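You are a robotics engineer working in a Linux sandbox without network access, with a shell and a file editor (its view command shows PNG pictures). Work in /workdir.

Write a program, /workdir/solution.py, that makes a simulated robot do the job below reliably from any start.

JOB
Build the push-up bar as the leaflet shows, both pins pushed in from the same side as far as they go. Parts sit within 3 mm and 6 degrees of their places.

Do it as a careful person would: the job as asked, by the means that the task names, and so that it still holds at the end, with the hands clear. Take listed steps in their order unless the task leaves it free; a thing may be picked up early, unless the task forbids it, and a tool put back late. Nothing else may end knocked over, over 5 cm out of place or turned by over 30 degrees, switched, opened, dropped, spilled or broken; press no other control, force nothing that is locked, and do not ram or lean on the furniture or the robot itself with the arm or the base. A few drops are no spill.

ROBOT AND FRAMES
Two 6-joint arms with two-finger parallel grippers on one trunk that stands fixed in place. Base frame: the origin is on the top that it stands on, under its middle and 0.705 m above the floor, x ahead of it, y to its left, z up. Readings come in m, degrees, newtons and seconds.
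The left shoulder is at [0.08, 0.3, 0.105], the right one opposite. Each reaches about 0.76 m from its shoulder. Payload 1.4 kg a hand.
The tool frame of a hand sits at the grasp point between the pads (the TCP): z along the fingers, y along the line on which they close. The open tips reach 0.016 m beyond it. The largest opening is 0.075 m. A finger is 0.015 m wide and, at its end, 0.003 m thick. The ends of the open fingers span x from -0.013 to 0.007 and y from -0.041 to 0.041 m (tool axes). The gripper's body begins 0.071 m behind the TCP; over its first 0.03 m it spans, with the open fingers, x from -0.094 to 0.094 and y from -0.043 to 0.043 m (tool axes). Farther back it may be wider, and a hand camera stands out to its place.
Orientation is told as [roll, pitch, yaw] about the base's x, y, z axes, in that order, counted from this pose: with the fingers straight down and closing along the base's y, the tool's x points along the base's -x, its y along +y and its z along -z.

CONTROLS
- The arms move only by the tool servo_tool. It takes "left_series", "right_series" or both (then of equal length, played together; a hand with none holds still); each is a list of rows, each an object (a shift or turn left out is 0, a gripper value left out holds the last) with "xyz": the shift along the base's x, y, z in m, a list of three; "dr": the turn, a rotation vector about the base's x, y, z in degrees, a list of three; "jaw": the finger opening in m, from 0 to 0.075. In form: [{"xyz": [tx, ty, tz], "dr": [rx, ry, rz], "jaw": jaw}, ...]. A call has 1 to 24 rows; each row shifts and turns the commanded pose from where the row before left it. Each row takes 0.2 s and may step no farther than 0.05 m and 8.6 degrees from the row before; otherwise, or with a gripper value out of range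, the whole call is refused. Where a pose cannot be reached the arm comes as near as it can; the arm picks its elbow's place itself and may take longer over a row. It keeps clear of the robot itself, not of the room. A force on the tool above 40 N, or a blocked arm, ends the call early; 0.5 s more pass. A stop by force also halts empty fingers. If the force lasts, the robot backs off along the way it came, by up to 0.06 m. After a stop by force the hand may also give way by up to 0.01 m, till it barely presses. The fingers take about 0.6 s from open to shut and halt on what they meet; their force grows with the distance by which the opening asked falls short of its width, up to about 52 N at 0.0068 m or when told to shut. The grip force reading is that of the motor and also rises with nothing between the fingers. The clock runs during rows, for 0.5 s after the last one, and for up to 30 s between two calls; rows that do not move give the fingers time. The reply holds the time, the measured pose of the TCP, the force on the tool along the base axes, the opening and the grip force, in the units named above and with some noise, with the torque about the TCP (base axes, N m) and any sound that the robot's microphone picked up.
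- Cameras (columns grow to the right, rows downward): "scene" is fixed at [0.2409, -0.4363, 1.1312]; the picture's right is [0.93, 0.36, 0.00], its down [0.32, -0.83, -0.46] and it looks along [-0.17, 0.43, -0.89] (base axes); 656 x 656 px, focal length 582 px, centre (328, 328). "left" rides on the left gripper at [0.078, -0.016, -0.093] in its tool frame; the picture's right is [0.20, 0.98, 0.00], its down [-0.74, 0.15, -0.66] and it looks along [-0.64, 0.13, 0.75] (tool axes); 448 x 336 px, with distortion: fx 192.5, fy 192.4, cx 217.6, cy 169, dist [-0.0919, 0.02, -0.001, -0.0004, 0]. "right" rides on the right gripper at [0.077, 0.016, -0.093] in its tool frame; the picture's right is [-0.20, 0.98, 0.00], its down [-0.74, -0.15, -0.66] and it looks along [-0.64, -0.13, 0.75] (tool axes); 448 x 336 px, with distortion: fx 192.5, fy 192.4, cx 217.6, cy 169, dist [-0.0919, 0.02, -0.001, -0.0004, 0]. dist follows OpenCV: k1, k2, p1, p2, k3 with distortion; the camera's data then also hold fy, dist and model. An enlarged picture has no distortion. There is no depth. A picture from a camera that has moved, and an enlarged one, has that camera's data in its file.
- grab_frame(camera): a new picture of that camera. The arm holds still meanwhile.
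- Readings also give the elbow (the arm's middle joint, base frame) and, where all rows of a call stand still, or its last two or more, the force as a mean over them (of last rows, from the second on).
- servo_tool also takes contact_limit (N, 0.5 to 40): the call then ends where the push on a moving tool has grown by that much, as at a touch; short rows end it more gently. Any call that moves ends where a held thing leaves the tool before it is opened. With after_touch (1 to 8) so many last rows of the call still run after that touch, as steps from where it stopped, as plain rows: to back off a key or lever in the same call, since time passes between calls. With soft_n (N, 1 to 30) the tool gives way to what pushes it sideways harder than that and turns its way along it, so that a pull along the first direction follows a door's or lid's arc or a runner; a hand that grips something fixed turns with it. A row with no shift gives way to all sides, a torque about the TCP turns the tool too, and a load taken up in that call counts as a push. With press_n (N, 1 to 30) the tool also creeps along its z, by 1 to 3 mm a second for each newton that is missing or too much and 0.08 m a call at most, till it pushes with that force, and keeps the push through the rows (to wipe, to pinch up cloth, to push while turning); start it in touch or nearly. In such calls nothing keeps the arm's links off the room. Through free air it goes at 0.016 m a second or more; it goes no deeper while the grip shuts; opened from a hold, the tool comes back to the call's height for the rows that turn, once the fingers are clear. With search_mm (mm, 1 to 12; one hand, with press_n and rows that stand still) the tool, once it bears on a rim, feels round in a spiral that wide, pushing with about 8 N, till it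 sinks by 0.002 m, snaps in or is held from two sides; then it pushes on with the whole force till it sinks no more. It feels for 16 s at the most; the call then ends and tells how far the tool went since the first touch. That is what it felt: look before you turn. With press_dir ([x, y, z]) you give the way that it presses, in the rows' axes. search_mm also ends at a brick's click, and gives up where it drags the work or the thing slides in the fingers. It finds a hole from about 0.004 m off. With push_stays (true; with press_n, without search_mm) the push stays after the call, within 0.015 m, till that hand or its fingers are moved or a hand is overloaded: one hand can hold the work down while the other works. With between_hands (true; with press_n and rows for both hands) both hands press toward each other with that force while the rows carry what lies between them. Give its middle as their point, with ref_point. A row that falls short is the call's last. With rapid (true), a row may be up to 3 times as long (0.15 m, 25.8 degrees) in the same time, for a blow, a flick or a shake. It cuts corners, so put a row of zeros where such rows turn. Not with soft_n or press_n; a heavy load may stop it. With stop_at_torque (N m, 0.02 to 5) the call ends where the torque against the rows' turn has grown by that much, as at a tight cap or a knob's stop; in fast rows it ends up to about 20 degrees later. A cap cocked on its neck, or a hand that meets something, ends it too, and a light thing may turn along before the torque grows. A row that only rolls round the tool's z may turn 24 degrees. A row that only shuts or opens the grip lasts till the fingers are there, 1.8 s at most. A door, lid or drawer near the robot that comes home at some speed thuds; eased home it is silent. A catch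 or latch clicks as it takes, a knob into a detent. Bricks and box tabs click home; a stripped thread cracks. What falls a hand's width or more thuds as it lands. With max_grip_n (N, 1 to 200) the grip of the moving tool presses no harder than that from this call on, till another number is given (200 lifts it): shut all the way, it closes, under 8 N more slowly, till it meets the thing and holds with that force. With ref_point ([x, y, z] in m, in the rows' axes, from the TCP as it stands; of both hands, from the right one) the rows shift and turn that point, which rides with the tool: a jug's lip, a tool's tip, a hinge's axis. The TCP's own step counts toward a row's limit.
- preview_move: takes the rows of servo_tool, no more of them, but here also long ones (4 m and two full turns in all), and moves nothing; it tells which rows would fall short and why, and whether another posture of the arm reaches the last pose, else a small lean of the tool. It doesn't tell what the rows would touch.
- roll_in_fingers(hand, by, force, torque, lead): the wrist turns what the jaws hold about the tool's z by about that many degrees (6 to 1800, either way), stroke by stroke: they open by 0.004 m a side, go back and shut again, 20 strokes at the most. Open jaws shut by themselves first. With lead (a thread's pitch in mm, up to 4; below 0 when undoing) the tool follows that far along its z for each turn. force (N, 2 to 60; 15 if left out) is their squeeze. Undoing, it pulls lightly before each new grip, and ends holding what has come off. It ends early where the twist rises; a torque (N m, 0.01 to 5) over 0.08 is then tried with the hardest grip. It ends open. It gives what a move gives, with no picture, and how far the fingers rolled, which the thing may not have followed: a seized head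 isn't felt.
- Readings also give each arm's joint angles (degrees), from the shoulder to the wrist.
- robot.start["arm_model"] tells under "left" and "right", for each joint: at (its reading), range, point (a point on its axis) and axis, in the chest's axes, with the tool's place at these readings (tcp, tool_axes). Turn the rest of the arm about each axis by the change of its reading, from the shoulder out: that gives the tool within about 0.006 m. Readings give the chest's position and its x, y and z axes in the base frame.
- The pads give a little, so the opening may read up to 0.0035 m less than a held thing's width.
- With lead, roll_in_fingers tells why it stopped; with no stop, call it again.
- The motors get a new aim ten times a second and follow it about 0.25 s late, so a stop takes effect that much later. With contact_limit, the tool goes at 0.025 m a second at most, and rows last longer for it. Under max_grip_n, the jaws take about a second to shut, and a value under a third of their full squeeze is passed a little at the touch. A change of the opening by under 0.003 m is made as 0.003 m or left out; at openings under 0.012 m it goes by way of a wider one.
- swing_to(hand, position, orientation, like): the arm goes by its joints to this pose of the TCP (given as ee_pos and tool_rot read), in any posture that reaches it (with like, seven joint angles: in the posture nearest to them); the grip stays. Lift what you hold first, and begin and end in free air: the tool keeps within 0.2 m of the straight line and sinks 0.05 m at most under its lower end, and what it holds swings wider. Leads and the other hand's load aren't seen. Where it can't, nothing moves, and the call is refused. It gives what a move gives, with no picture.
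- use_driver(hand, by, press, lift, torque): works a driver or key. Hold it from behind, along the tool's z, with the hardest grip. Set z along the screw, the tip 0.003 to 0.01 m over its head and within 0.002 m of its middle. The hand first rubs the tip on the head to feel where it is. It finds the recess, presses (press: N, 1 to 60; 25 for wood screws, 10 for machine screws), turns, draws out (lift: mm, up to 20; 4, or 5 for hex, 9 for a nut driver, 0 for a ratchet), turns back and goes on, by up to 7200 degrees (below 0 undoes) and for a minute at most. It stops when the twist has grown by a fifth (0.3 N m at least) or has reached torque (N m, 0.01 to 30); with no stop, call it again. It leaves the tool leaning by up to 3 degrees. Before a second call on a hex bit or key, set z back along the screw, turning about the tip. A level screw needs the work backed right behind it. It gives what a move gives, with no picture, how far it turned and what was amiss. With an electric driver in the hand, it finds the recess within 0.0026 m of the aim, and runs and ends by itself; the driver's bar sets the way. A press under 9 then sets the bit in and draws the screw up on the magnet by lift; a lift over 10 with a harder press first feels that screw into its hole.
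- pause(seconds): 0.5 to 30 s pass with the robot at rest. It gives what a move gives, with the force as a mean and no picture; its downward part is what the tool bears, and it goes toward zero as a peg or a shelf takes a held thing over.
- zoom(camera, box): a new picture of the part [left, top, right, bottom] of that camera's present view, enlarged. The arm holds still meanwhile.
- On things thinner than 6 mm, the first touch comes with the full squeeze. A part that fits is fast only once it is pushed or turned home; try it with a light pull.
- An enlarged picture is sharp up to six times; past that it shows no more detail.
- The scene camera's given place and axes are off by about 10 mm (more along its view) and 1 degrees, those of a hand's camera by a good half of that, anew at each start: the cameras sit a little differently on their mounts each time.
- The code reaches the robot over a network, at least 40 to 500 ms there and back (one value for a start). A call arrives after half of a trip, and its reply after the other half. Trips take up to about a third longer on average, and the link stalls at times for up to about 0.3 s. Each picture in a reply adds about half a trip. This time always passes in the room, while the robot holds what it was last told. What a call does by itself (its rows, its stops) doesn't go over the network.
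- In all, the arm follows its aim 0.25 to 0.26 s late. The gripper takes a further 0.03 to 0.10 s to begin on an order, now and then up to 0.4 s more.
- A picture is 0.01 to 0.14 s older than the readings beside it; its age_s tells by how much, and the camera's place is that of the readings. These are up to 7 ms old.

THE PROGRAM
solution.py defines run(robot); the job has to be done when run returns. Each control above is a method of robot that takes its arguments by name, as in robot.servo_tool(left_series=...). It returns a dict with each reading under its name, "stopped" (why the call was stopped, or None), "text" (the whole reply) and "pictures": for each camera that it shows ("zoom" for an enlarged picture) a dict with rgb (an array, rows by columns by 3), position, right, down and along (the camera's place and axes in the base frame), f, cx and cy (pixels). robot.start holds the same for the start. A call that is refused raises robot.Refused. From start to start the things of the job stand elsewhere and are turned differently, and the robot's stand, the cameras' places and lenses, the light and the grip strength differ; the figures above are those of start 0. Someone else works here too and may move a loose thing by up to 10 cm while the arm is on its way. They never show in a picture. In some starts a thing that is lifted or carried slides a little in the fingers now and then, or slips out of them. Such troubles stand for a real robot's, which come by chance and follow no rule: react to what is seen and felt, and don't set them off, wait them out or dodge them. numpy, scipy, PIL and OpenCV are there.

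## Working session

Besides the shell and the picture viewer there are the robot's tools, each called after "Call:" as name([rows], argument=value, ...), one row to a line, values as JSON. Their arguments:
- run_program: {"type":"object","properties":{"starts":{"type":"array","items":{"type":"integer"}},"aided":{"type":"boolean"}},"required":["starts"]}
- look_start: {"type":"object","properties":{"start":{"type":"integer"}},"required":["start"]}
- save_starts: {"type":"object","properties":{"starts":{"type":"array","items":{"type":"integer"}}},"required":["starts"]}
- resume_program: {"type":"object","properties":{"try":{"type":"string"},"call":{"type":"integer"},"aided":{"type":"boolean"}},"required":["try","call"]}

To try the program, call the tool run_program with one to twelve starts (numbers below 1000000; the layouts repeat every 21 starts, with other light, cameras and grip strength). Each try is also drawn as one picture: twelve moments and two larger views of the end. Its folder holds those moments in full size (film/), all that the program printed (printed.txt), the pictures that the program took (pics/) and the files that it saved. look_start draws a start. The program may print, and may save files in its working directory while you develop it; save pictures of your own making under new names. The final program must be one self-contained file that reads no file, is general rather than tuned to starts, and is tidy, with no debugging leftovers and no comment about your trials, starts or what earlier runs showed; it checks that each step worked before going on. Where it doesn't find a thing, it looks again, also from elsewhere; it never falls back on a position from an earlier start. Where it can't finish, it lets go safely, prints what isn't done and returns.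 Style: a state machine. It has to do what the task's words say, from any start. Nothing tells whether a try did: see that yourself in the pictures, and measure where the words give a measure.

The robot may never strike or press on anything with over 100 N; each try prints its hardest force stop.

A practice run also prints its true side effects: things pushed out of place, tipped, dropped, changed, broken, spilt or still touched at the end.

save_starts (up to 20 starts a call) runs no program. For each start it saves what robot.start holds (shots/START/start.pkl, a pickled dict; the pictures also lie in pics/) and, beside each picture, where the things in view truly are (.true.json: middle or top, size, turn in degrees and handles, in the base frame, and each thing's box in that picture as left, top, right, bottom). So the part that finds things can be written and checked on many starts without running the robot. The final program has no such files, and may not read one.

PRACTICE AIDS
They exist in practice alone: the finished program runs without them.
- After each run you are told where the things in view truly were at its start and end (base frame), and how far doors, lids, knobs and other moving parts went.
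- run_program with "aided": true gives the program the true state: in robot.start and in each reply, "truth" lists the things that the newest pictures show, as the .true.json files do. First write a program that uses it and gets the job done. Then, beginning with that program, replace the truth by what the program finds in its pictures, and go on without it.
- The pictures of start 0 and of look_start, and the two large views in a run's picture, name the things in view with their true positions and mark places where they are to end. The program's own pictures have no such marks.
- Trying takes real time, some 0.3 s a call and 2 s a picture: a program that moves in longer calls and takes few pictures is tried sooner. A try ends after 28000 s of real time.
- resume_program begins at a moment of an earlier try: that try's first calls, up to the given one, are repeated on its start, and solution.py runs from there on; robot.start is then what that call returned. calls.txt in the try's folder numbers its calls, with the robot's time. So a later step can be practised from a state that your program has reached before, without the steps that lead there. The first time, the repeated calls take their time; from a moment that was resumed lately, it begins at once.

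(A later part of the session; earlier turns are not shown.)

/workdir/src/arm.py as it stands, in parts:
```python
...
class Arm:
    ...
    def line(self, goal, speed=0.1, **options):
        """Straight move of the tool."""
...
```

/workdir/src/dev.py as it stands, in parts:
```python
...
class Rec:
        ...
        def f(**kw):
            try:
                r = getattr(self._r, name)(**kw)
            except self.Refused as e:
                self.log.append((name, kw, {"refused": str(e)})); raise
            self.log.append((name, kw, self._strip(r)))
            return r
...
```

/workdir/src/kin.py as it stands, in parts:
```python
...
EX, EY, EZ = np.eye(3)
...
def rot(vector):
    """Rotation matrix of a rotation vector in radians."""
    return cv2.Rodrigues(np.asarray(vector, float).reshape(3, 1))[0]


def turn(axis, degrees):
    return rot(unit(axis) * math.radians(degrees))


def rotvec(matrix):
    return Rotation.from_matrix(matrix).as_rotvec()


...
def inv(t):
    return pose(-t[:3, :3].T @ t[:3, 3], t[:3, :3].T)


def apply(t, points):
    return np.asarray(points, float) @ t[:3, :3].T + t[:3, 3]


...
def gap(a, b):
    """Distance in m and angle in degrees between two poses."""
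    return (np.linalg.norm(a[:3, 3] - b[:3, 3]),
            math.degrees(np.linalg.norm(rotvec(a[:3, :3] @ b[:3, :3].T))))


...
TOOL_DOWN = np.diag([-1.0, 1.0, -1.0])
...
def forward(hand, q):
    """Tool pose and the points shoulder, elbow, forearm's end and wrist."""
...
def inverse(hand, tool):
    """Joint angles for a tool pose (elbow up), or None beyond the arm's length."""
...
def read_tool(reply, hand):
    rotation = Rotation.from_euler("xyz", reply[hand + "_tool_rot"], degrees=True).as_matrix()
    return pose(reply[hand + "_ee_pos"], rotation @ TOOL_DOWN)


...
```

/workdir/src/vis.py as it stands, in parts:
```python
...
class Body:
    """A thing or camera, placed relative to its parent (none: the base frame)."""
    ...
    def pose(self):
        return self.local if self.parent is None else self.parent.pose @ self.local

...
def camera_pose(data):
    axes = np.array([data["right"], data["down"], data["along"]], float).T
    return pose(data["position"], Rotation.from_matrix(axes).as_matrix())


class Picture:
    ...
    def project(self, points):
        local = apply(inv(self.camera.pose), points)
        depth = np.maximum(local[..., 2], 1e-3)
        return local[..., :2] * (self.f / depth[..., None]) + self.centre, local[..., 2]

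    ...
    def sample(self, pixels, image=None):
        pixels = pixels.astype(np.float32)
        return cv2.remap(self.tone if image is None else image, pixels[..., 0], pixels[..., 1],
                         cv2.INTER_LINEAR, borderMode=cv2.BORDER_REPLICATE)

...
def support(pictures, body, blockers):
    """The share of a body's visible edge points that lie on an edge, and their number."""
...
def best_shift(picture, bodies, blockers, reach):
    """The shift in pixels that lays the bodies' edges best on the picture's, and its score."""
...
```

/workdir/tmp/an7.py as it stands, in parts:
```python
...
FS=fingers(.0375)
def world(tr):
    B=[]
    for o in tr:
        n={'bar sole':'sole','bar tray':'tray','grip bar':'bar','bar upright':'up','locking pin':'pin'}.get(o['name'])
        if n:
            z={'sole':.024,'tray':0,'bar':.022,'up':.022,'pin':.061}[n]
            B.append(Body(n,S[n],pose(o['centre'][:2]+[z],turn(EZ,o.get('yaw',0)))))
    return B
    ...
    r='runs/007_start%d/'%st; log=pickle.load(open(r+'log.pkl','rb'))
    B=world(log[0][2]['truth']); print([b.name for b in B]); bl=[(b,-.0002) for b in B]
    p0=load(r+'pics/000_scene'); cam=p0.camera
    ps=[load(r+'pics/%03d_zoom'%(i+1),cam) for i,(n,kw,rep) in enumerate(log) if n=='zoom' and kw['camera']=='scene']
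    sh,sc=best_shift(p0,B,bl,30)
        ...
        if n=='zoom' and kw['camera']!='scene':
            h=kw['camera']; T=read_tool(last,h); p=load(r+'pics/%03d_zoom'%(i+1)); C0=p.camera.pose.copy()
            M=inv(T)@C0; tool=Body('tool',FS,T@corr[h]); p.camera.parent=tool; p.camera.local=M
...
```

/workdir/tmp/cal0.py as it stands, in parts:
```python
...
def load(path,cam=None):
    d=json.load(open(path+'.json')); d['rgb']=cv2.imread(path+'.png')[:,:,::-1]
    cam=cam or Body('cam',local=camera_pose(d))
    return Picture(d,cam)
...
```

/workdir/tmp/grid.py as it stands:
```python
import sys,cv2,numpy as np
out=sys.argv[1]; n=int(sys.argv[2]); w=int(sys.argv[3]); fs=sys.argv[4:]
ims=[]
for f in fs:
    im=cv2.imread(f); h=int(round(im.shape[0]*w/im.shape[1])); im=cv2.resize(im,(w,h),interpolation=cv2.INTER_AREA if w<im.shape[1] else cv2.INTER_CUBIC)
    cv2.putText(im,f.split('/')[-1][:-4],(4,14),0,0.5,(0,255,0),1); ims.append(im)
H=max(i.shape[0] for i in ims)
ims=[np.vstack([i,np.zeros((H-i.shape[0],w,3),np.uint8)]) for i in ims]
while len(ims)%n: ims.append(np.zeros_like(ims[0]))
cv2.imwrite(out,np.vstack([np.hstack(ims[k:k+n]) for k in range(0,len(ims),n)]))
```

```bash
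cd /workdir; python - <<'EOF'
s=open('tmp/an7.py').read()
s=s.replace("    B=world(log[0]","    import glob; fn=dict(zip([i for i,l in enumerate(log) if l[0]=='zoom'],[f[:-4] for f in sorted(glob.glob(r+'pics/*_zoom.png'))]))\n    B=world(log[0]")
s=s.replace("load(r+'pics/%03d_zoom'%(i+1),cam)","load(fn[i],cam)").replace("load(r+'pics/%03d_zoom'%(i+1))","load(fn[i])")
open('tmp/an7.py','w').write(s)
EOF
time python tmp/an7.py
```

```text
['sole', 'bar', 'up', 'pin', 'up', 'pin', 'tray']
[np.float64(0.8), np.float64(0.96), np.float64(0.8), np.float64(0.86), np.float64(0.92), np.float64(0.87), np.float64(0.78)]
left 8 sup 0.87 403 dp base [-6.  -1.   0.2] dR tool [-0.58 -0.46  2.82] sd [0.5 0.4 0.7] q [ 15.   6.  82.  82. 108.  58.]
left 10 sup 0.88 424 dp base [-7.3 -3.3  0.5] dR tool [-0.46 -0.49  2.9 ] sd [0.3 0.3 0.6] q [  7.  11.  78.  75. 109.  49.]
left 12 sup 0.90 356 dp base [-4.2  0.3 -1.4] dR tool [-1.05 -0.01  2.85] sd [0.3 0.4 0.7] q [-5. 14. 74. 62. 90.  0.]
left 14 sup 0.90 323 dp base [-4.6  1.6  0.9] dR tool [-1.16  0.23  2.8 ] sd [0.5 0.7 0.6] q [ 8. 32. 51. 71. 91.  3.]
left 16 sup 0.78 241 dp base [1.2 2.2 1.6] dR tool [-0.93  0.44  1.71] sd [1.5 1.7 0.7] q [  6.  38.  42.  81.  74. -36.]
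left 18 sup 0.89 480 dp base [-2.4  3.4 -0.3] dR tool [-1.08  0.16  2.76] sd [0.3 0.4 0.5] q [16. 19. 64. 82. 90.  0.]
left 20 sup 0.90 470 dp base [-6.2  0.5  1.2] dR tool [-1.09 -0.61  2.71] sd [0.8 1.1 0.7] q [ 33.  -8. 104.  76. 104.  61.]
left 22 sup 0.88 452 dp base [-3.2  3.9  0.8] dR tool [-1.37  0.05  3.  ] sd [0.3 0.3 0.7] q [30.  2. 99. 65. 94. 13.]
left 24 sup 0.67 356 dp base [ 3.3  3.4 -4. ] dR tool [-1.3  -0.75  3.1 ] sd [0.3 0.5 0.5] q [ 29.  -7. 104.  78.  70. -76.]
left 26 sup 1.00 131 dp base [ 6.7  6.1 -0.4] dR tool [-0.7   0.6   2.89] sd [2.9 3.7 1.2] q [ 50.   1.  97.  71.  73. -55.]
left 28 sup 1.00 140 dp base [ 6.7  5.5 -1. ] dR tool [-0.63  0.73  2.82] sd [2.5 3.  1. ] q [ 50.   0. 103.  66.  73. -54.]
left 30 sup 1.00 143 dp base [ 6.9  5.3 -1. ] dR tool [-0.46  0.8   2.62] sd [2.5 2.4 1.1] q [ 50.  -0. 107.  61.  73. -55.]
left 32 sup 1.00 515 dp base [ 7.7  5.3 -2.6] dR tool [-0.67  0.9   2.78] sd [1.  2.3 0.6] q [ 56.   3. 100.  57.  67. -46.]
left 34 sup 0.89 277 dp base [-4.3  3.8 -1.9] dR tool [-1.14 -0.49  3.28] sd [0.4 0.7 0.8] q [ 56.  16.  85.  58. 106.  36.]
left 36 sup 0.91 434 dp base [-2.9  2.7 -1.6] dR tool [-1.73 -0.11  3.06] sd [0.3 0.4 0.3] q [ 46.  12.  91.  60. 101.  29.]
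left 38 sup 0.48 469 dp base [9.5 3.5 2.8] dR tool [-2.52 -1.15 -0.39] sd [0.9 0.6 1.4] q [ 48.   8.  94.  60. 100.  31.]
left 40 sup 0.93 463 dp base [-1.9  4.  -1.7] dR tool [-1.6   0.07  2.94] sd [0.3 0.4 0.3] q [ 50.   5.  98.  60. 102.  33.]
right 46 sup 0.98 403 dp base [ 4.1 -4.7 -5.6] dR tool [ 1.57  2.79 -2.75] sd [1.2 0.6 0.5] q [65. 36. 50. 74. 86. -9.]
right 48 sup 0.93 236 dp base [-0.3 -3.7 -4.8] dR tool [-1.66  1.55 -2.67] sd [1.2 1.  1. ] q [  56.   22.   79.   80.   90. -107.]
right 50 sup 0.76 817 dp base [ -6.   -3.1 -10. ] dR tool [ 2.59  2.08 -2.14] sd [0.5 0.3 0.3] q [ 56.  40.  48.  63.  69. -32.]
['sole', 'bar', 'up', 'pin', 'up', 'pin', 'tray']
[np.float64(0.8), np.float64(0.93), np.float64(0.9), np.float64(0.82), np.float64(0.88), np.float64(0.91), np.float64(0.89)]
left 8 sup 0.41 334 dp base [ 2.7  2.7 16.7] dR tool [ 0.95 -4.09 -1.4 ] sd [1.1 1.5 2. ] q [ 21.   3.  86.  76. 112.  59.]
left 10 sup 0.67 275 dp base [ 8.3 -6.9 15.7] dR tool [-1.29 -5.29 -0.09] sd [1.3 1.4 1.3] q [ 7.  2. 88. 60. 94.  7.]
left 12 sup 0.54 245 dp base [ 4.2 -3.   9.5] dR tool [ 1.9  -4.91 -0.64] sd [1.2 1.6 1.2] q [21. 20. 69. 66. 95. 11.]
left 14 sup 0.77 229 dp base [-1.7 -4.4 10.4] dR tool [-3.59 -2.58 -1.81] sd [1.2 1.6 0.7] q [ 18.  22.  65.  71.  77. -29.]
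left 16 sup 0.36 476 dp base [10.7 -8.1 17.6] dR tool [ 2.62 -5.78  2.93] sd [0.7 0.9 0.8] q [31. 12. 74. 80. 93. 11.]
left 18 sup 0.30 635 dp base [-0.5 -3.6  0.9] dR tool [ 1.36  1.93 -0.24] sd [0.8 0.8 1.1] q [50. 19. 76. 73. 99. 36.]
left 20 sup 0.43 215 dp base [ -8.9 -17.3   9.4] dR tool [ 2.87 -2.2   2.07] sd [2.1 1.3 1.6] q [51. 31. 61. 74. 88. -7.]
left 22 sup 1.00 165 dp base [ -7.3 -14.4   1.6] dR tool [-5.35  2.59 -2.11] sd [2.3 3.7 0.9] q [ 63.  22.  76.  80.  70. -84.]
left 24 sup 0.99 170 dp base [ -7.2 -13.3   1.6] dR tool [-4.99  2.67 -1.99] sd [2.  3.3 1. ] q [ 64.  22.  81.  76.  70. -84.]
left 26 sup 0.82 477 dp base [ 7.4 -8.5  0.7] dR tool [-3.53  2.59 -2.28] sd [1.6 6.6 0.9] q [ 70.  21.  76.  76.  61. -76.]
left 28 sup 0.29  65 dp base [ 0.2 -1.4  4.8] dR tool [-0.62 -1.74 -0.06] sd [5.5 9.4 9.2] q [73. 30. 67. 59. 96. 13.]
left 30 sup 0.60 117 dp base [ 8.6  3.1 14.4] dR tool [-5.59 -7.81 -4.04] sd [5.  9.  9.4] q [65. 33. 61. 66. 93.  6.]
left 32 sup 0.75 241 dp base [-1.2  1.1  5.3] dR tool [ -5.68 -12.38  -4.78] sd [2.2 4.7 8.2] q [65. 27. 71. 63. 92.  7.]
left 34 sup 0.41 256 dp base [-8.8 -6.7 -5.4] dR tool [ 3.05 -1.7   3.1 ] sd [1.8 2.4 1.9] q [66. 22. 77. 62. 93.  7.]
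right 40 sup 0.77 232 dp base [-2.6 -7.9 -1.4] dR tool [0.52 0.03 0.42] sd [1.8 1.8 1.4] q [ 38.  -9. 108.  64.  78. -36.]
right 42 sup 0.75 191 dp base [ 3.3 -4.4  6.3] dR tool [ 0.43  0.81 -0.72] sd [1.4 1.  1.6] q [ 43.  22.  78.  79.  85. -79.]
right 44 sup 0.58 264 dp base [-3.3 -0.9  4. ] dR tool [ 0.16 -0.16  1.01] sd [1.3 0.9 1.4] q [ 46.  23.  77.  79.  85. -76.]
right 46 sup 0.93 284 dp base [ 3.2 -7.5  6.4] dR tool [0.49 1.1  0.24] sd [0.7 0.6 0.7] q [ 48.  24.  76.  79.  85. -74.]
right 48 sup 0.97 380 dp base [-10.3  -4.3   2.9] dR tool [ 0.7   0.48 -0.05] sd [1.1 0.8 0.6] q [57.  8. 90. 64. 99. 23.]
right 50 sup 0.90 201 dp base [ 0.5 -5.7  6.6] dR tool [1.3  2.53 0.38] sd [2.1 1.1 1.2] q [ 58.  -7. 112.  75.  90. -64.]
right 52 sup 0.85 328 dp base [ -3.7 -10.9  -0.3] dR tool [ 0.8   0.98 -0.41] sd [0.7 0.8 0.6] q [ 41. -14. 114.  56.  64. -45.]
right 54 sup 0.84 710 dp base [-9.8 -4.2 -4.2] dR tool [ 1.21 -0.2  -0.14] sd [0.5 0.6 0.7] q [ 45.   1. 103.  42.  86.  -6.]
['sole', 'bar', 'up', 'pin', 'up', 'pin', 'tray']
[np.float64(0.97), np.float64(0.92), np.float64(0.92), np.float64(0.84), np.float64(0.94), np.float64(0.79), np.float64(0.79)]
left 8 sup 0.91 381 dp base [-5.5 -8.   5.8] dR tool [ 2.08 -1.31 -2.13] sd [0.6 0.4 0.6] q [ 13.   3.  85.  79. 106.  52.]
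left 10 sup 0.91 385 dp base [-5.8 -7.9  5.5] dR tool [ 2.19 -1.63 -2.1 ] sd [0.3 0.4 0.7] q [  5.  10.  79.  73. 108.  43.]
left 12 sup 0.95 333 dp base [-8.3 -0.5  6.1] dR tool [ 0.13 -2.81 -1.18] sd [0.4 0.4 0.6] q [-6. 14. 73. 62. 87. -4.]
left 14 sup 0.96 372 dp base [-8.2  0.3  6.3] dR tool [ 0.3  -2.98 -1.29] sd [0.3 0.5 0.5] q [ 8. 30. 55. 70. 90. -0.]
left 16 sup 0.87 268 dp base [-2.8  3.5  5.8] dR tool [-1.17 -1.67 -0.24] sd [1.  1.  0.6] q [  6.  35.  46.  80.  73. -40.]
left 18 sup 0.91 559 dp base [-7.  -1.3  5.7] dR tool [-0.04 -3.   -1.37] sd [0.3 0.3 0.3] q [15. 16. 68. 81. 89. -4.]
left 20 sup 0.97 476 dp base [ -9.  -10.9   4.2] dR tool [ 1.87 -1.78 -1.68] sd [1.  0.8 0.5] q [36. 20. 74. 80. 99. 60.]
left 22 sup 0.60 586 dp base [  1.3 -10.6   7.7] dR tool [-0.33  3.11  0.27] sd [0.6 0.7 0.6] q [38. 15. 81. 70. 94. 17.]
left 24 sup 0.95 220 dp base [-6.2  1.2  4.1] dR tool [-1.68 -2.31 -1.1 ] sd [1.2 1.1 2. ] q [ 41.  26.  68.  72.  84. -24.]
left 26 sup 1.00 142 dp base [ 4.7 -4.3  0.7] dR tool [-2.7   1.38 -0.79] sd [2.5 2.7 1.1] q [  51.   13.   92.   81.   70. -105.]
left 28 sup 1.00 488 dp base [ 3.8 -5.4 -2.2] dR tool [-2.37  0.94 -0.18] sd [1.1 2.3 0.7] q [ 58.  11.  88.  85.  60. -99.]
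left 30 sup 0.96  69 dp base [-4.8 -3.3 -0.8] dR tool [ 2.15  0.24 -0.58] sd [5.2 6.2 9.8] q [66. 13. 90. 53. 89. -1.]
left 32 sup 1.00 109 dp base [-11.9  -1.5   3.9] dR tool [-0.84 -2.22 -0.65] sd [1.7 1.8 3.6] q [56. 19. 81. 60. 87. -9.]
left 34 sup 0.99 142 dp base [-11.1  -1.6   1.2] dR tool [-1.31 -2.35 -0.62] sd [1.3 1.  1.1] q [ 56.  15.  86.  59.  86. -10.]
left 36 sup 0.99 207 dp base [-10.4  -0.9   1.8] dR tool [-1.11 -2.41 -0.56] sd [0.9 0.7 0.7] q [ 55.  10.  92.  58.  86. -10.]
right 42 sup 0.75 211 dp base [-0.8 -3.3  2.5] dR tool [0.2  0.37 1.55] sd [1.5 1.1 1.4] q [ 46.   6.  95.  61.  82. -22.]
right 44 sup 0.93 426 dp base [-3.3 -3.8  0.3] dR tool [0.41 0.25 1.66] sd [1.  0.7 0.6] q [ 58.  28.  62.  72. 101.  32.]
right 46 sup 0.71 165 dp base [-0.3 -2.   0.7] dR tool [0.37 0.25 2.  ] sd [2.6 1.4 1.2] q [ 61.  11.  93.  76.  90. -53.]
right 48 sup 0.76 314 dp base [-3.8 -3.3  0.6] dR tool [0.13 0.33 1.26] sd [0.9 1.4 1.3] q [ 49.  -0. 102.  49.  71. -30.]
right 50 sup 0.77 698 dp base [-4.8 -3.7  0.9] dR tool [-0.16  0.4   1.05] sd [0.6 0.7 0.6] q [49. 16. 84. 44. 93.  4.]
real	0m8.085s
user	0m8.504s
sys	0m0.106s
```

```bash
cd /workdir; cat > tmp/an7b.py <<'EOF'
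exec(open('tmp/cal0.py').read())
OUT=pickle.load(open('tmp/an7.pkl','rb'))
def model(h,q,x,kind):
    T=forward(h,q+x[:6])[0]
    if 'b' in kind: T=pose(x[12:15]/1000,rot(np.radians(x[15:18])))@T
    return T@pose(x[6:9]/1000,rot(np.radians(x[9:12])))
for st,h in((2,'left'),(14,'left')):
    O=[o for o in OUT[st] if o[0]==h and o[4]>.86 and o[5][:3].max()<.003]
    for kind in('j','jb','c'):
        def res(x,show=False):
            r=[]
            for _,T,Tt,M,su,sd,q in O:
                q=inverse(h,T)
                E=inv(model(h,q,x,kind))@Tt; d=np.r_[E[:3,3],rotvec(E[:3,:3])]
                r.append(d/np.hypot(sd,[.0003]*3+[.002]*3))
                if show: print('   ',(d[:3]*1000).round(1),np.degrees(d[3:]).round(2),q.round())
            pr=np.r_[[3 if kind!='c' else .001]*6,[4]*3,[.6 if kind!='c' else 5]*3,[3]*3,[.5]*3]
            return np.r_[np.concatenate(r),x/pr]
        s=least_squares(res,np.zeros(18),loss='soft_l1'); print(st,kind,'cost',s.cost,'n',len(O),s.x.round(2))
        if kind=='j': res(s.x,True)
EOF
python tmp/an7b.py
```

```text
2 j cost 47.773208895454786 n 13 [ 0.65  0.31 -0.04 -0.05  0.83 -2.25  3.94  2.39 -2.68 -0.57  0.03  0.04  0.    0.    0.    0.    0.    0.  ]
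    [-0.   0.7 -0.2] [ 0.39  0.1  -0.15] [ 15.   6.  82.  82. 108.  58.]
    [ 1.7  0.2 -1.7] [ 0.54 -0.03 -0.05] [  7.  11.  78.  75. 109.  49.]
    [ 0.3 -1.4 -0.1] [ 0.02 -0.26 -0.01] [-5. 14. 74. 62. 90.  0.]
    [-0.3 -0.1 -2.4] [-0.03  0.03 -0.08] [ 8. 32. 51. 71. 91.  3.]
    [-0.2  0.1  0.4] [ 0.15 -0.08 -0.16] [16. 19. 64. 82. 90.  1.]
    [ 0.6 -0.2 -0.9] [-0.1  -0.   -0.26] [ 33.  -8. 104.  76. 104.  61.]
    [-0.1 -0.3 -0.5] [-0.11  0.    0.06] [30.  2. 99. 65. 94. 13.]
    [ 3.7  0.7 -0.5] [ 0.01 -0.09 -0.02] [ 50.   0. 103.  66.  73. -54.]
    [ 3.6  0.9 -0.4] [ 0.18 -0.02 -0.22] [ 50.  -0. 107.  61.  73. -55.]
    [ 4.1  2.1 -0.9] [-0.    0.14  0.  ] [ 56.   3. 100.  57.  67. -46.]
    [0.4 0.1 1.2] [-0.06 -0.19  0.34] [ 56.  16.  85.  58. 106.  37.]
    [-0.8 -0.8  1.8] [-0.55  0.1   0.12] [ 47.  12.  91.  60. 101.  29.]
    [-1.2  0.5  2.1] [-0.43  0.32 -0.  ] [ 50.   5.  98.  60. 102.  33.]
2 jb cost 36.65821342062374 n 13 [ 0.05  0.28  0.1   0.24  0.5  -2.45  3.64  2.23 -4.1  -0.48  0.03  0.04  1.58 -1.2  -4.52  0.15 -0.54 -0.26]
2 c cost 62.57834388845533 n 13 [ 0.    0.    0.    0.    0.   -0.    4.09  2.72 -1.07 -1.13 -0.01  2.93  0.    0.    0.    0.    0.    0.  ]
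14 j cost 91.92418400645838 n 12 [ 0.61 -2.03  0.94 -1.69  0.    1.69  8.66  2.02  1.06 -0.1   0.06 -0.09  0.    0.    0.    0.    0.    0.  ]
    [-1.5 -0.2 -3.2] [-0.17  0.24 -0.12] [ 13.   3.  85.  79. 106.  51.]
    [-0.4  0.9 -2. ] [ 0.19  0.22 -0.01] [  5.  10.  79.  73. 108.  43.]
    [ 1.7  3.5 -2. ] [ 0.07 -0.1  -0.05] [-6. 15. 73. 62. 87. -4.]
    [ 2.6  3.3 -0.3] [ 0.11 -0.27 -0.07] [ 8. 30. 55. 71. 89. -1.]
    [2.2 1.9 0.6] [0.35 0.34 0.19] [  6.  35.  46.  81.  73. -40.]
    [-0.8 -0.5 -1. ] [ 0.03 -0.29 -0.22] [15. 16. 68. 81. 89. -4.]
    [ 2.3 -3.   0.7] [-0.53 -0.5  -0.04] [36. 20. 74. 80. 99. 59.]
    [ 0.4 -3.   2. ] [-0.66  0.17 -0.19] [ 41.  26.  68.  72.  83. -24.]
    [-1.9  1.7  2.7] [-0.27  0.67 -0.5 ] [  51.   13.   92.   81.   70. -105.]
    [-0.7  3.6  4.2] [-0.18  0.56 -0.29] [ 59.  11.  88.  85.  60. -99.]
    [ 0.1 -7.8  4.1] [-1.    0.33  0.46] [ 56.  15.  86.  59.  86. -10.]
    [-0.2 -7.2  2.8] [-0.77  0.25  0.5 ] [ 55.  11.  91.  58.  86. -10.]
14 jb cost 25.88120178354415 n 12 [ 0.69  1.28  0.75 -3.36 -0.46  1.38  6.53  1.11 -8.23 -0.2  -0.04 -0.07 -3.98  0.98 -0.84 -0.15 -1.51  0.51]
14 c cost 180.98281651898137 n 12 [ 0.   -0.   -0.   -0.   -0.    0.    4.47 -2.5  -7.06  0.15 -2.16 -1.16  0.    0.    0.    0.    0.    0.  ]
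```

```bash
cd /workdir; cat > tmp/anch.py <<'EOF'
__name__='x'; exec(open('tmp/an7.py').read())
CAM={}; acc={0.0:[],}
for i in range(20):
    tr=json.load(open(f'shots/{i}/pics/000_scene.true.json'))['things']; B=world(tr); bl=[(b,-.0002) for b in B]
    s=pickle.load(open(f'shots/{i}/start.pkl','rb')); d=s['pictures']['scene']; cam=Body('c',local=camera_pose(d)); p=Picture(d,cam); C0=cam.local.copy()
    sh,sc=best_shift(p,B,bl,30)
    cam.local=cam.local@pose(rotation=rot([sh[1]/p.f,-sh[0]/p.f,0]))
    fit([p],B,{cam:[.012]*3+[.02]*3},bl,(4,3,2,2,2,2))
    print(i,C0[:3,3].round(2),'f %.0f'%p.f,'shift',sh.round(),(cam.local[:3,3]-C0[:3,3]).round(3),np.degrees(rotvec(C0[:3,:3].T@cam.local[:3,:3])).round(1),[round(float(support([p],b,bl)[0]),2) for b in B],'dist' in d)
    CAM[i]=cam.local.copy()
    X,Y=np.meshgrid(np.arange(-.12,.2,.001),np.arange(.48,-.48,-.001))
    px,_=p.project(np.dstack([X,Y,X*0+.003])); acc[0.0].append(p.sample(px,p.rgb))
pickle.dump(CAM,open('tmp/cams.pkl','wb'))
A=np.array(acc[0.0]); 
im=np.hstack([np.median(A,0).astype(np.uint8),A[0],A[3],A[10],A[14]])[:,:,::-1].copy()
cv2.imwrite('tmp/a.png',im)
EOF
python tmp/anch.py
```

```text
0 [ 0.24 -0.44  1.13] f 582 shift [-2.  8.] [-0.004  0.008 -0.008] [0.6 0.3 0.2] [0.93, 0.94, 0.86, 0.6, 0.88, 0.73, 0.79] False
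1 [1.32 0.11 1.03] f 901 shift [-8. -2.] [-0.018 -0.008 -0.017] [-0.2  0.9  0.3] [0.94, 0.95, 0.79, 0.86, 0.82, 0.78, 0.95] False
2 [ 0.76 -0.2   1.43] f 901 shift [-2. -9.] [-0.002  0.003  0.002] [-0.7 -0.  -0.1] [1.0, 0.94, 0.98, 0.58, 0.46, 0.74, 0.81] False
3 [ 0.28 -0.41  1.13] f 573 shift [  4. -13.] [-0.001 -0.001 -0.007] [-1.3 -0.2 -0.1] [0.97, 0.91, 0.89, 0.93, 0.79, 0.69, 0.89] False
4 [-0.05 -0.65  0.88] f 632 shift [-11.   0.] [-0.001 -0.012  0.008] [0.2 0.7 0.3] [0.88, 0.94, 0.85, 0.75, 0.76, 0.47, 0.86] False
5 [ 0.43 -0.21  1.14] f 683 shift [0. 4.] [ 0.008  0.005 -0.009] [ 0.5 -0.4 -0.1] [0.99, 0.93, 0.9, 0.67, 0.95, 0.53, 0.82] False
6 [ 0.32 -0.48  1.47] f 775 shift [2. 2.] [ 0.002  0.006 -0.012] [ 0.3 -0.2  0.3] [0.99, 0.93, 0.89, 0.73, 0.91, 0.44, 0.82] False
7 [1.   0.21 0.68] f 592 shift [-9. -8.] [ 0.016 -0.005  0.005] [-0.2  1.2 -0.2] [0.97, 0.95, 0.96, 0.91, 0.98, 0.83, 0.89] False
8 [ 0.67 -0.37  1.42] f 860 shift [-4. -4.] [-0.005  0.004  0.001] [-0.4  0.2  0.4] [0.99, 0.96, 0.91, 0.44, 0.6, 0.78, 0.79] False
9 [0.92 0.2  0.82] f 710 shift [-2.  6.] [0.013 0.007 0.008] [ 0.7 -0.2 -0.4] [0.99, 0.84, 0.92, 0.54, 0.77, 0.86, 0.93] False
10 [1.11 0.14 0.73] f 837 shift [ 6. -4.] [ 0.001  0.004 -0.004] [-0.1 -0.7 -0.2] [0.87, 0.95, 0.77, 1.0, 0.85, 0.84, 0.92] False
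11 [-0.05 -0.68  0.88] f 621 shift [11. -2.] [ 0.004 -0.003 -0.003] [ 0.1 -1.3  1.1] [0.99, 0.91, 0.94, 0.82, 0.89, 0.69, 0.82] False
12 [ 0.39 -0.42  1.12] f 608 shift [13. -9.] [-0.001 -0.    -0.004] [-0.7 -1.1  0.6] [0.8, 0.92, 0.93, 0.69, 0.95, 0.5, 0.85] False
13 [ 0.39 -0.39  1.12] f 611 shift [ 4. 13.] [-0.005 -0.002  0.007] [ 1.1 -0.2  0.7] [0.74, 0.93, 0.9, 0.81, 0.95, 0.88, 0.89] False
14 [ 0.5  -0.12  1.15] f 701 shift [4. 6.] [-0.006  0.001 -0.01 ] [ 0.3 -0.1 -0.2] [0.93, 0.85, 0.89, 0.56, 0.53, 0.2, 0.74] False
15 [-0.18 -0.99  1.11] f 861 shift [  6. -13.] [-0.005 -0.006  0.008] [-0.9 -0.3 -0.3] [0.9, 0.64, 0.9, 0.92, 0.91, 0.5, 0.83] False
16 [ 0.59 -0.11  1.11] f 758 shift [-11.   4.] [-0.003  0.003 -0.003] [ 0.2  0.8 -0. ] [0.65, 0.82, 0.55, 0.57, 0.56, 0.52, 0.66] False
17 [ 0.22 -0.52  1.47] f 772 shift [-2.  2.] [ 0.002 -0.002  0.001] [ 0.1  0.2 -0.8] [1.0, 0.92, 0.87, 0.87, 0.84, 0.87, 0.82] False
18 [ 0.29 -0.33  1.15] f 585 shift [ 6. -9.] [-0.004 -0.     0.   ] [-1.1 -0.3 -0.2] [0.98, 0.94, 0.85, 0.88, 0.84, 0.5, 0.89] False
19 [ 0.14 -0.64  0.96] f 584 shift [-2. -8.] [-0.005 -0.009  0.007] [-0.4  0.2  1.2] [0.76, 0.91, 0.84, 0.93, 0.87, 0.6, 0.78] False
```

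View /workdir/tmp/a.png

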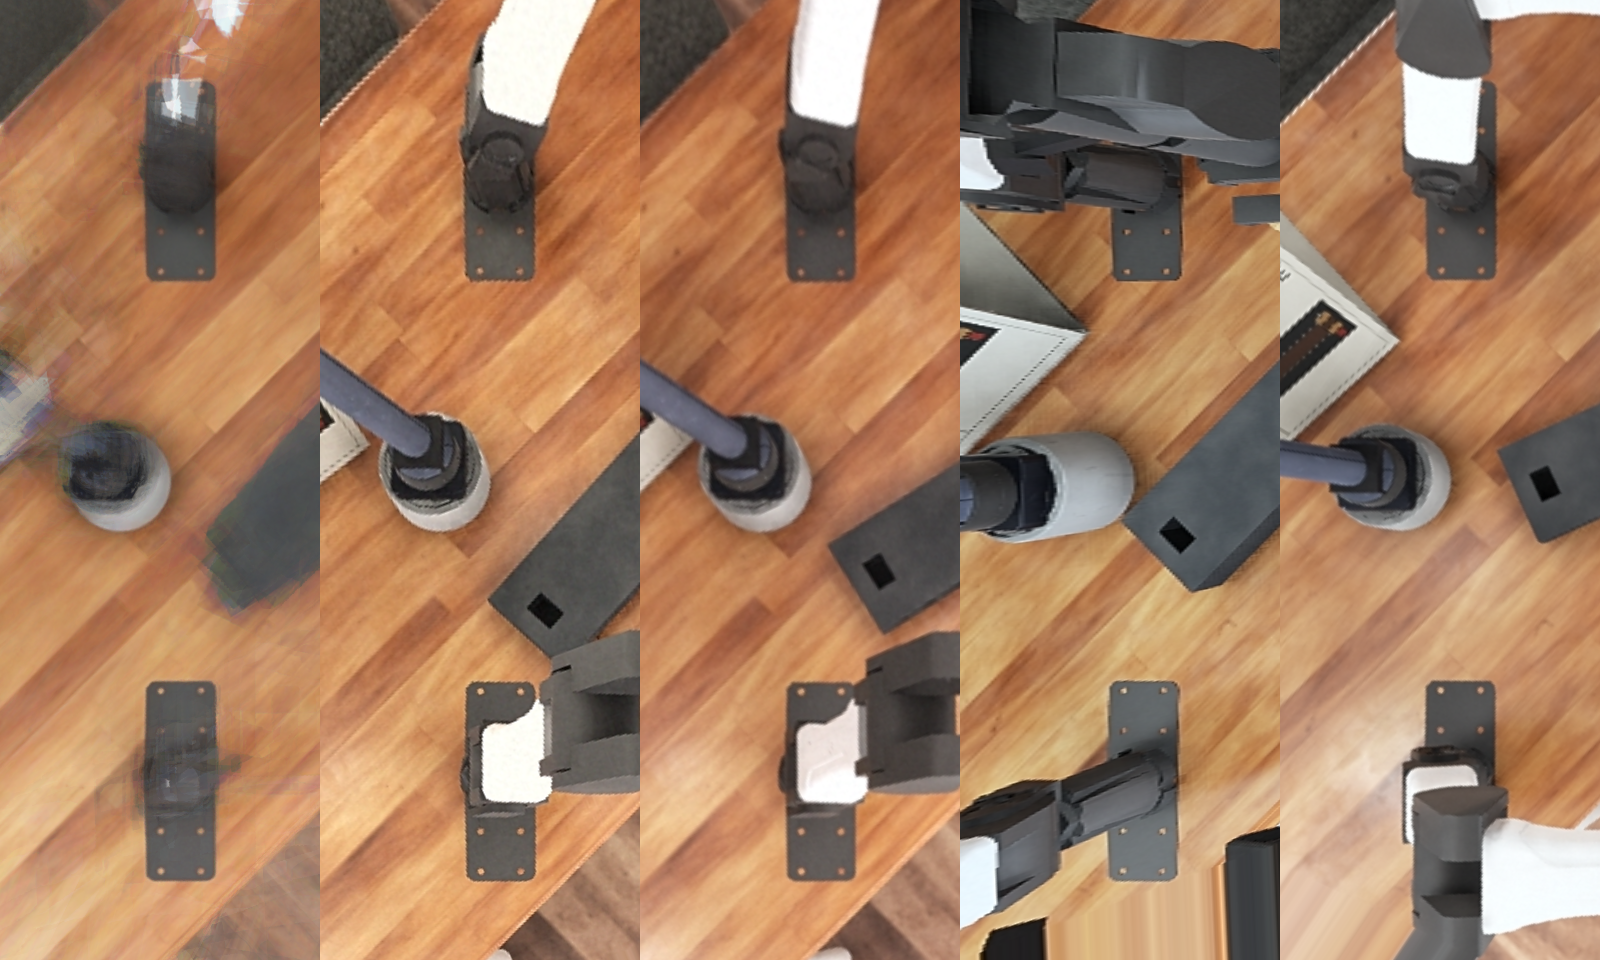

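```bash
cd /workdir; ls runs/006_start10/pics/*.png | xargs -n1 basename | tr '\n' ' '; cat > tmp/hand0.py <<'EOF'
__name__='x'; exec(open('tmp/an7.py').read())
r='runs/006_start10/pics/'; cam=Body('c',local=pickle.load(open('tmp/cam10.pkl','rb')))
ims=[]
for k,(yaw,lean) in zip((12,19,26),((0,0),(90,0),(45,45))):
    ps=[load(r+'%03d_zoom'%j,cam) for j in (k,k+1)]
    b=Body('fing',FS,pose([.33,-.1,.14],turn(EZ,yaw)@turn(EY,-lean)@TOOL_DOWN)); bl=[(b,-.0005)]
    fit(ps,[b],{b:[.003]*3+[.03]*3},bl,(20,15,15,10,8,6))
    p=ps[0]; im=p.rgb[:,:,::-1].copy()
    def seg(a,c,col):
        px,_=p.project(apply(b.pose,[a,c])); cv2.line(im,tuple(px[0].astype(int)),tuple(px[1].astype(int)),col,1)
    for z in np.arange(-.2,.03,.02):
        if k==12: seg([0,-.1,z],[0,.1,z],(0,255,0))
        else: seg([-.1,0,z],[.1,0,z],(0,255,0))
    for x in np.arange(-.1,.11,.02):
        if k==12: seg([0,x,-.2],[0,x,.02],(0,255,0) if abs(x)>.001 else (0,0,255))
        else: seg([x,0,-.2],[x,0,.02],(0,255,0) if abs(x)>.001 else (0,0,255))
    ims.append(im)
cv2.imwrite('tmp/a.png',np.hstack(ims))
EOF
python tmp/hand0.py
```

```text
000_left.png 000_right.png 000_scene.png 012_zoom.png 013_zoom.png 019_zoom.png 020_zoom.png 026_zoom.png 027_zoom.png 034_left.png 040_left.png 046_left.png 052_scene.png 053_zoom.png 059_scene.png 060_zoom.png 
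```

View /workdir/tmp/a.png

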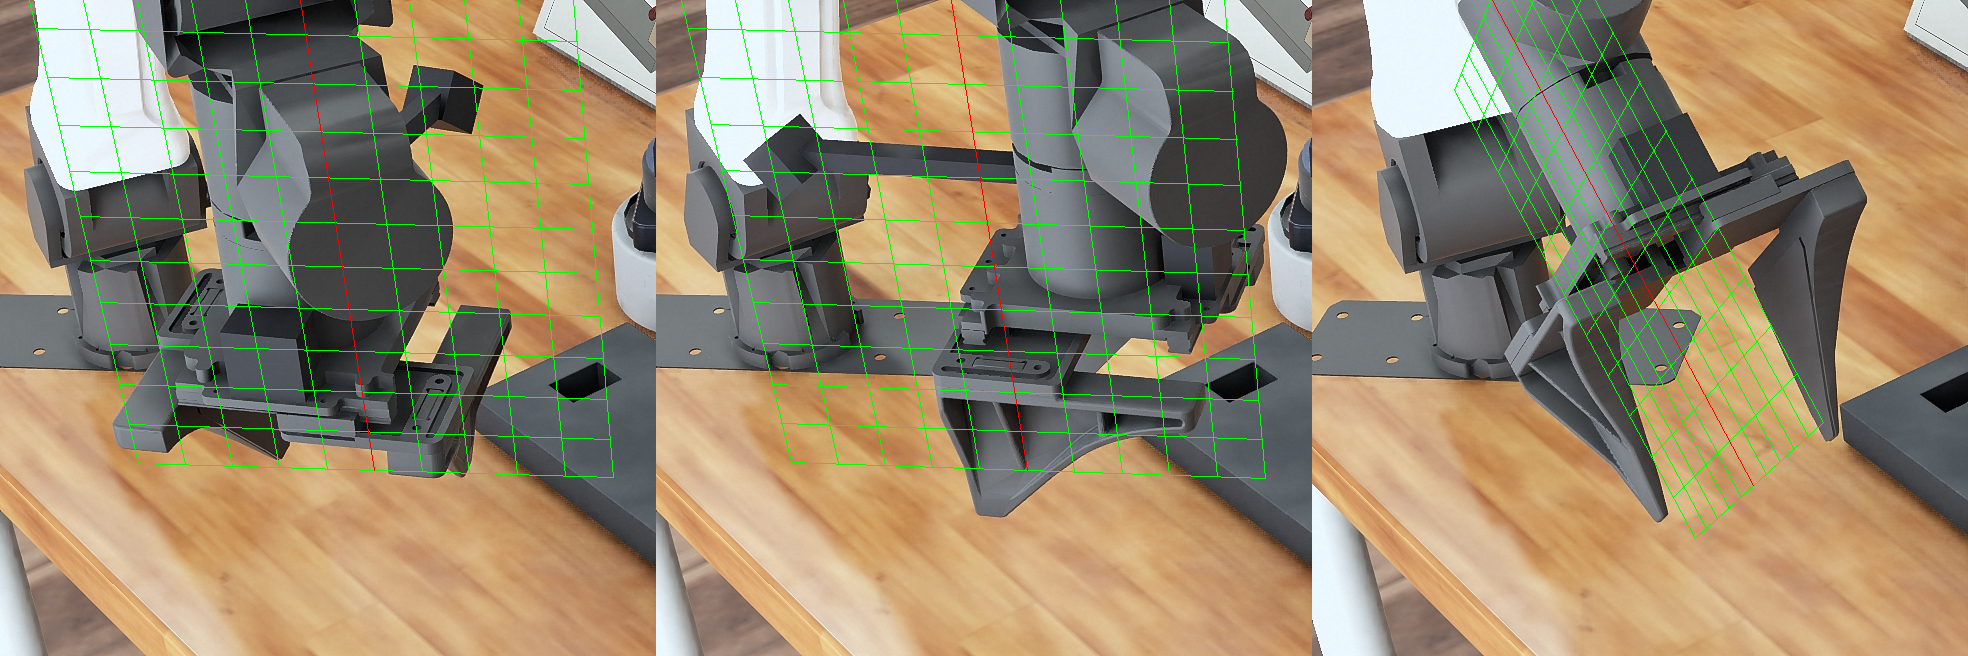

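```bash
cd /workdir; python tmp/grid.py tmp/a.png 3 656 runs/004_start10/pics/00{3,4,5,6,7}_zoom.png runs/004_start0/pics/003_zoom.png; cat > tmp/col.py <<'EOF'
__name__='x'; exec(open('tmp/an7.py').read())
CAM=pickle.load(open('tmp/cams.pkl','rb')); rng=np.random.default_rng(0)
for i in range(20):
    tr=json.load(open(f'shots/{i}/pics/000_scene.true.json'))['things']; B=world(tr)
    s=pickle.load(open(f'shots/{i}/start.pkl','rb')); p=Picture(s['pictures']['scene'],Body('c',local=CAM[i])); out=[]
    for n in('sole','tray','bar','up','pin','table'):
        b=[b for b in B if b.name==(n if n!='table' else 'sole')][0]
        if n=='tray': pts=np.c_[rng.uniform(-.13,.13,60),rng.uniform(-.1,.0,60),np.zeros(60)+.004]
        elif n=='table': pts=np.c_[rng.uniform(-.13,.13,60),rng.uniform(-.13,-.08,60),np.zeros(60)-.024]
        else:
            c=b.shape.corners[0]; pts=rng.dirichlet(np.ones(len(c))*3/len(c),60)@c
        v=np.median(p.sample(p.project(apply(b.pose,pts))[0][None],p.rgb)[0],0); out.append('%s %3d %3d %3d'%(n,*v))
    T=[b for b in B if b.name=='tray'][0].pose; m=[o for o in tr if o['name']=='coffee mill']
    print(i,' | '.join(out), apply(inv(T),m[0]['centre']).round(2) if m else '')
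EOF
python tmp/col.py; python - <<'EOF'
import pickle,numpy as np
exec(open('/workdir/src/kin.py').read()); exec(open('/workdir/src/vis.py').read())
log=pickle.load(open('/workdir/runs/007_start2/log.pkl','rb'))
M=inv(read_tool(log[0][2],'left'))@camera_pose(log[0][2]['pictures']['left'])
print(log[0][2]['pictures']['left'])
for i in range(7,30,2):
    z=log[i][2]['pictures']['zoom']; print(np.round(gap(camera_pose(z)@inv(M),read_tool(log[i-1][2],'left')),5),end=' ')
print(z, log[i][2].keys())
EOF
```

```text
0 sole  84  83  81 | tray  98 103 115 | bar 142 101  78 | up 232 188 129 | pin  89  80  78 | table 212 149  97 [0.25 0.19 0.08]
1 sole  90  86  81 | tray 104 115 110 | bar 169 126  98 | up 117  78  52 | pin 221  89  73 | table 209 147  97 [0.28 0.16 0.08]
2 sole  85  80  76 | tray  99 112 119 | bar 159 110  82 | up 240 203 143 | pin 223  91  74 | table 214 149 105 [0.29 0.14 0.08]
3 sole  77  73  74 | tray  94 103 109 | bar 149 103  80 | up 208 159 105 | pin 209  80  72 | table 220 156 104 [0.27 0.17 0.08]
4 sole  80  80  80 | tray  93  98 106 | bar 140  98  76 | up 222 180 118 | pin  61  55  53 | table  88  84  81 [0.26 0.18 0.08]
5 sole  71  74  74 | tray  83  98 113 | bar 129  94  72 | up 199 169 125 | pin  95  64  63 | table 195 138  92 [0.3  0.11 0.08]
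6 sole  81  84  87 | tray  89 106 132 | bar 144 105  86 | up 220 185 137 | pin 187  67  62 | table 211 154 114 [0.29 0.14 0.08]
7 sole  99 101 103 | tray 107 115 117 | bar 173 131 109 | up 144 103  66 | pin 228  98  87 | table 227 180 139 [0.26 0.19 0.08]
8 sole  67  67  69 | tray  81  88 105 | bar 126  89  71 | up 214 182 132 | pin 125  63  63 | table 187 129  88 [0.28 0.15 0.08]
9 sole  72  76  76 | tray  67  85  91 | bar 118  90  74 | up 103  68  41 | pin  25  26  23 | table 180 142 113 [0.26 0.19 0.08]
10 sole  80  87  92 | tray  82 104 125 | bar 153 123 106 | up 107  74  48 | pin 185  77  70 | table 195 146 102 [0.29 0.11 0.08]
11 sole  78  84  86 | tray 118 125 137 | bar 126  96  76 | up 230 198 141 | pin 163  62  57 | table 175 146 146 [0.29 0.16 0.08]
12 sole  73  74  78 | tray  87  88  85 | bar 125  90  72 | up 196 161 113 | pin 166  68  65 | table 198 155 122 [0.25 0.18 0.08]
13 sole  77  80  86 | tray  86  96 104 | bar 141 104  87 | up 222 188 137 | pin 212  81  73 | table 211 155 116 [0.23 0.23 0.08]
14 sole  72  74  76 | tray  68  84  97 | bar 118  85  68 | up 213 184 135 | pin  34  35  36 | table 195 137  92 [0.28 0.15 0.08]
15 sole  85  90  94 | tray 114 122 115 | bar 151 114 100 | up 229 187 123 | pin 225 111 100 | table 255 255 255 [0.27 0.15 0.08]
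16 sole  73  75  77 | tray  93 105 125 | bar 142 104  86 | up 211 175 128 | pin  47  40  40 | table 204 148 101 [0.29 0.14 0.08]
17 sole  60  71  79 | tray  91 113 143 | bar 119  95  82 | up 175 160 127 | pin 129  53  54 | table 175 139 102 [0.28 0.14 0.08]
18 sole  69  73  76 | tray  81 101 116 | bar 137 103  84 | up 198 163 117 | pin 194  74  67 | table 198 144  97 [0.26 0.19 0.08]
19 sole  77  74  69 | tray 107 105 114 | bar 135  94  68 | up 229 177 108 | pin 221  91  75 | table 101  94  85 [0.29 0.14 0.08]
{'position': array([0.3218, 0.2778, 0.2185]), 'right': array([-0.2089,  0.9777, -0.0204]), 'down': array([0.7393, 0.1715, 0.6512]), 'along': array([ 0.6402,  0.1209, -0.7587]), 'f': 192.5, 'cx': 217.6, 'cy': 169.0, 'fy': 192.4, 'dist': array([-0.0919,  0.02  , -0.001 , -0.0004,  0.    ]), 'model': 'radial', 'age_s': 0.035}
[0.00108 0.42776] [0.00096 0.33144] [0.0006  0.47335] [0.00073 0.37503] [4.7000e-04 5.2012e-01] [4.4000e-04 5.4766e-01] [0.00122 0.45783] [0.00061 0.51926] [0.00094 0.64673] [0.00072 0.43894] [0.00132 0.27199] [0.00124 0.16908] {'position': array([0.2551, 0.1713, 0.1706]), 'right': array([ 0.9934, -0.0928, -0.0676]), 'down': array([ 0.0137, -0.4886,  0.8725]), 'along': array([-0.114 , -0.8676, -0.484 ]), 'f': 170.9, 'cx': 217.4, 'cy': 166.5, 'age_s': 0.024} dict_keys(['stopped', 'text', '0.89 times; it has an f, cx and cy of its own', 'truth', 'pictures'])
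```

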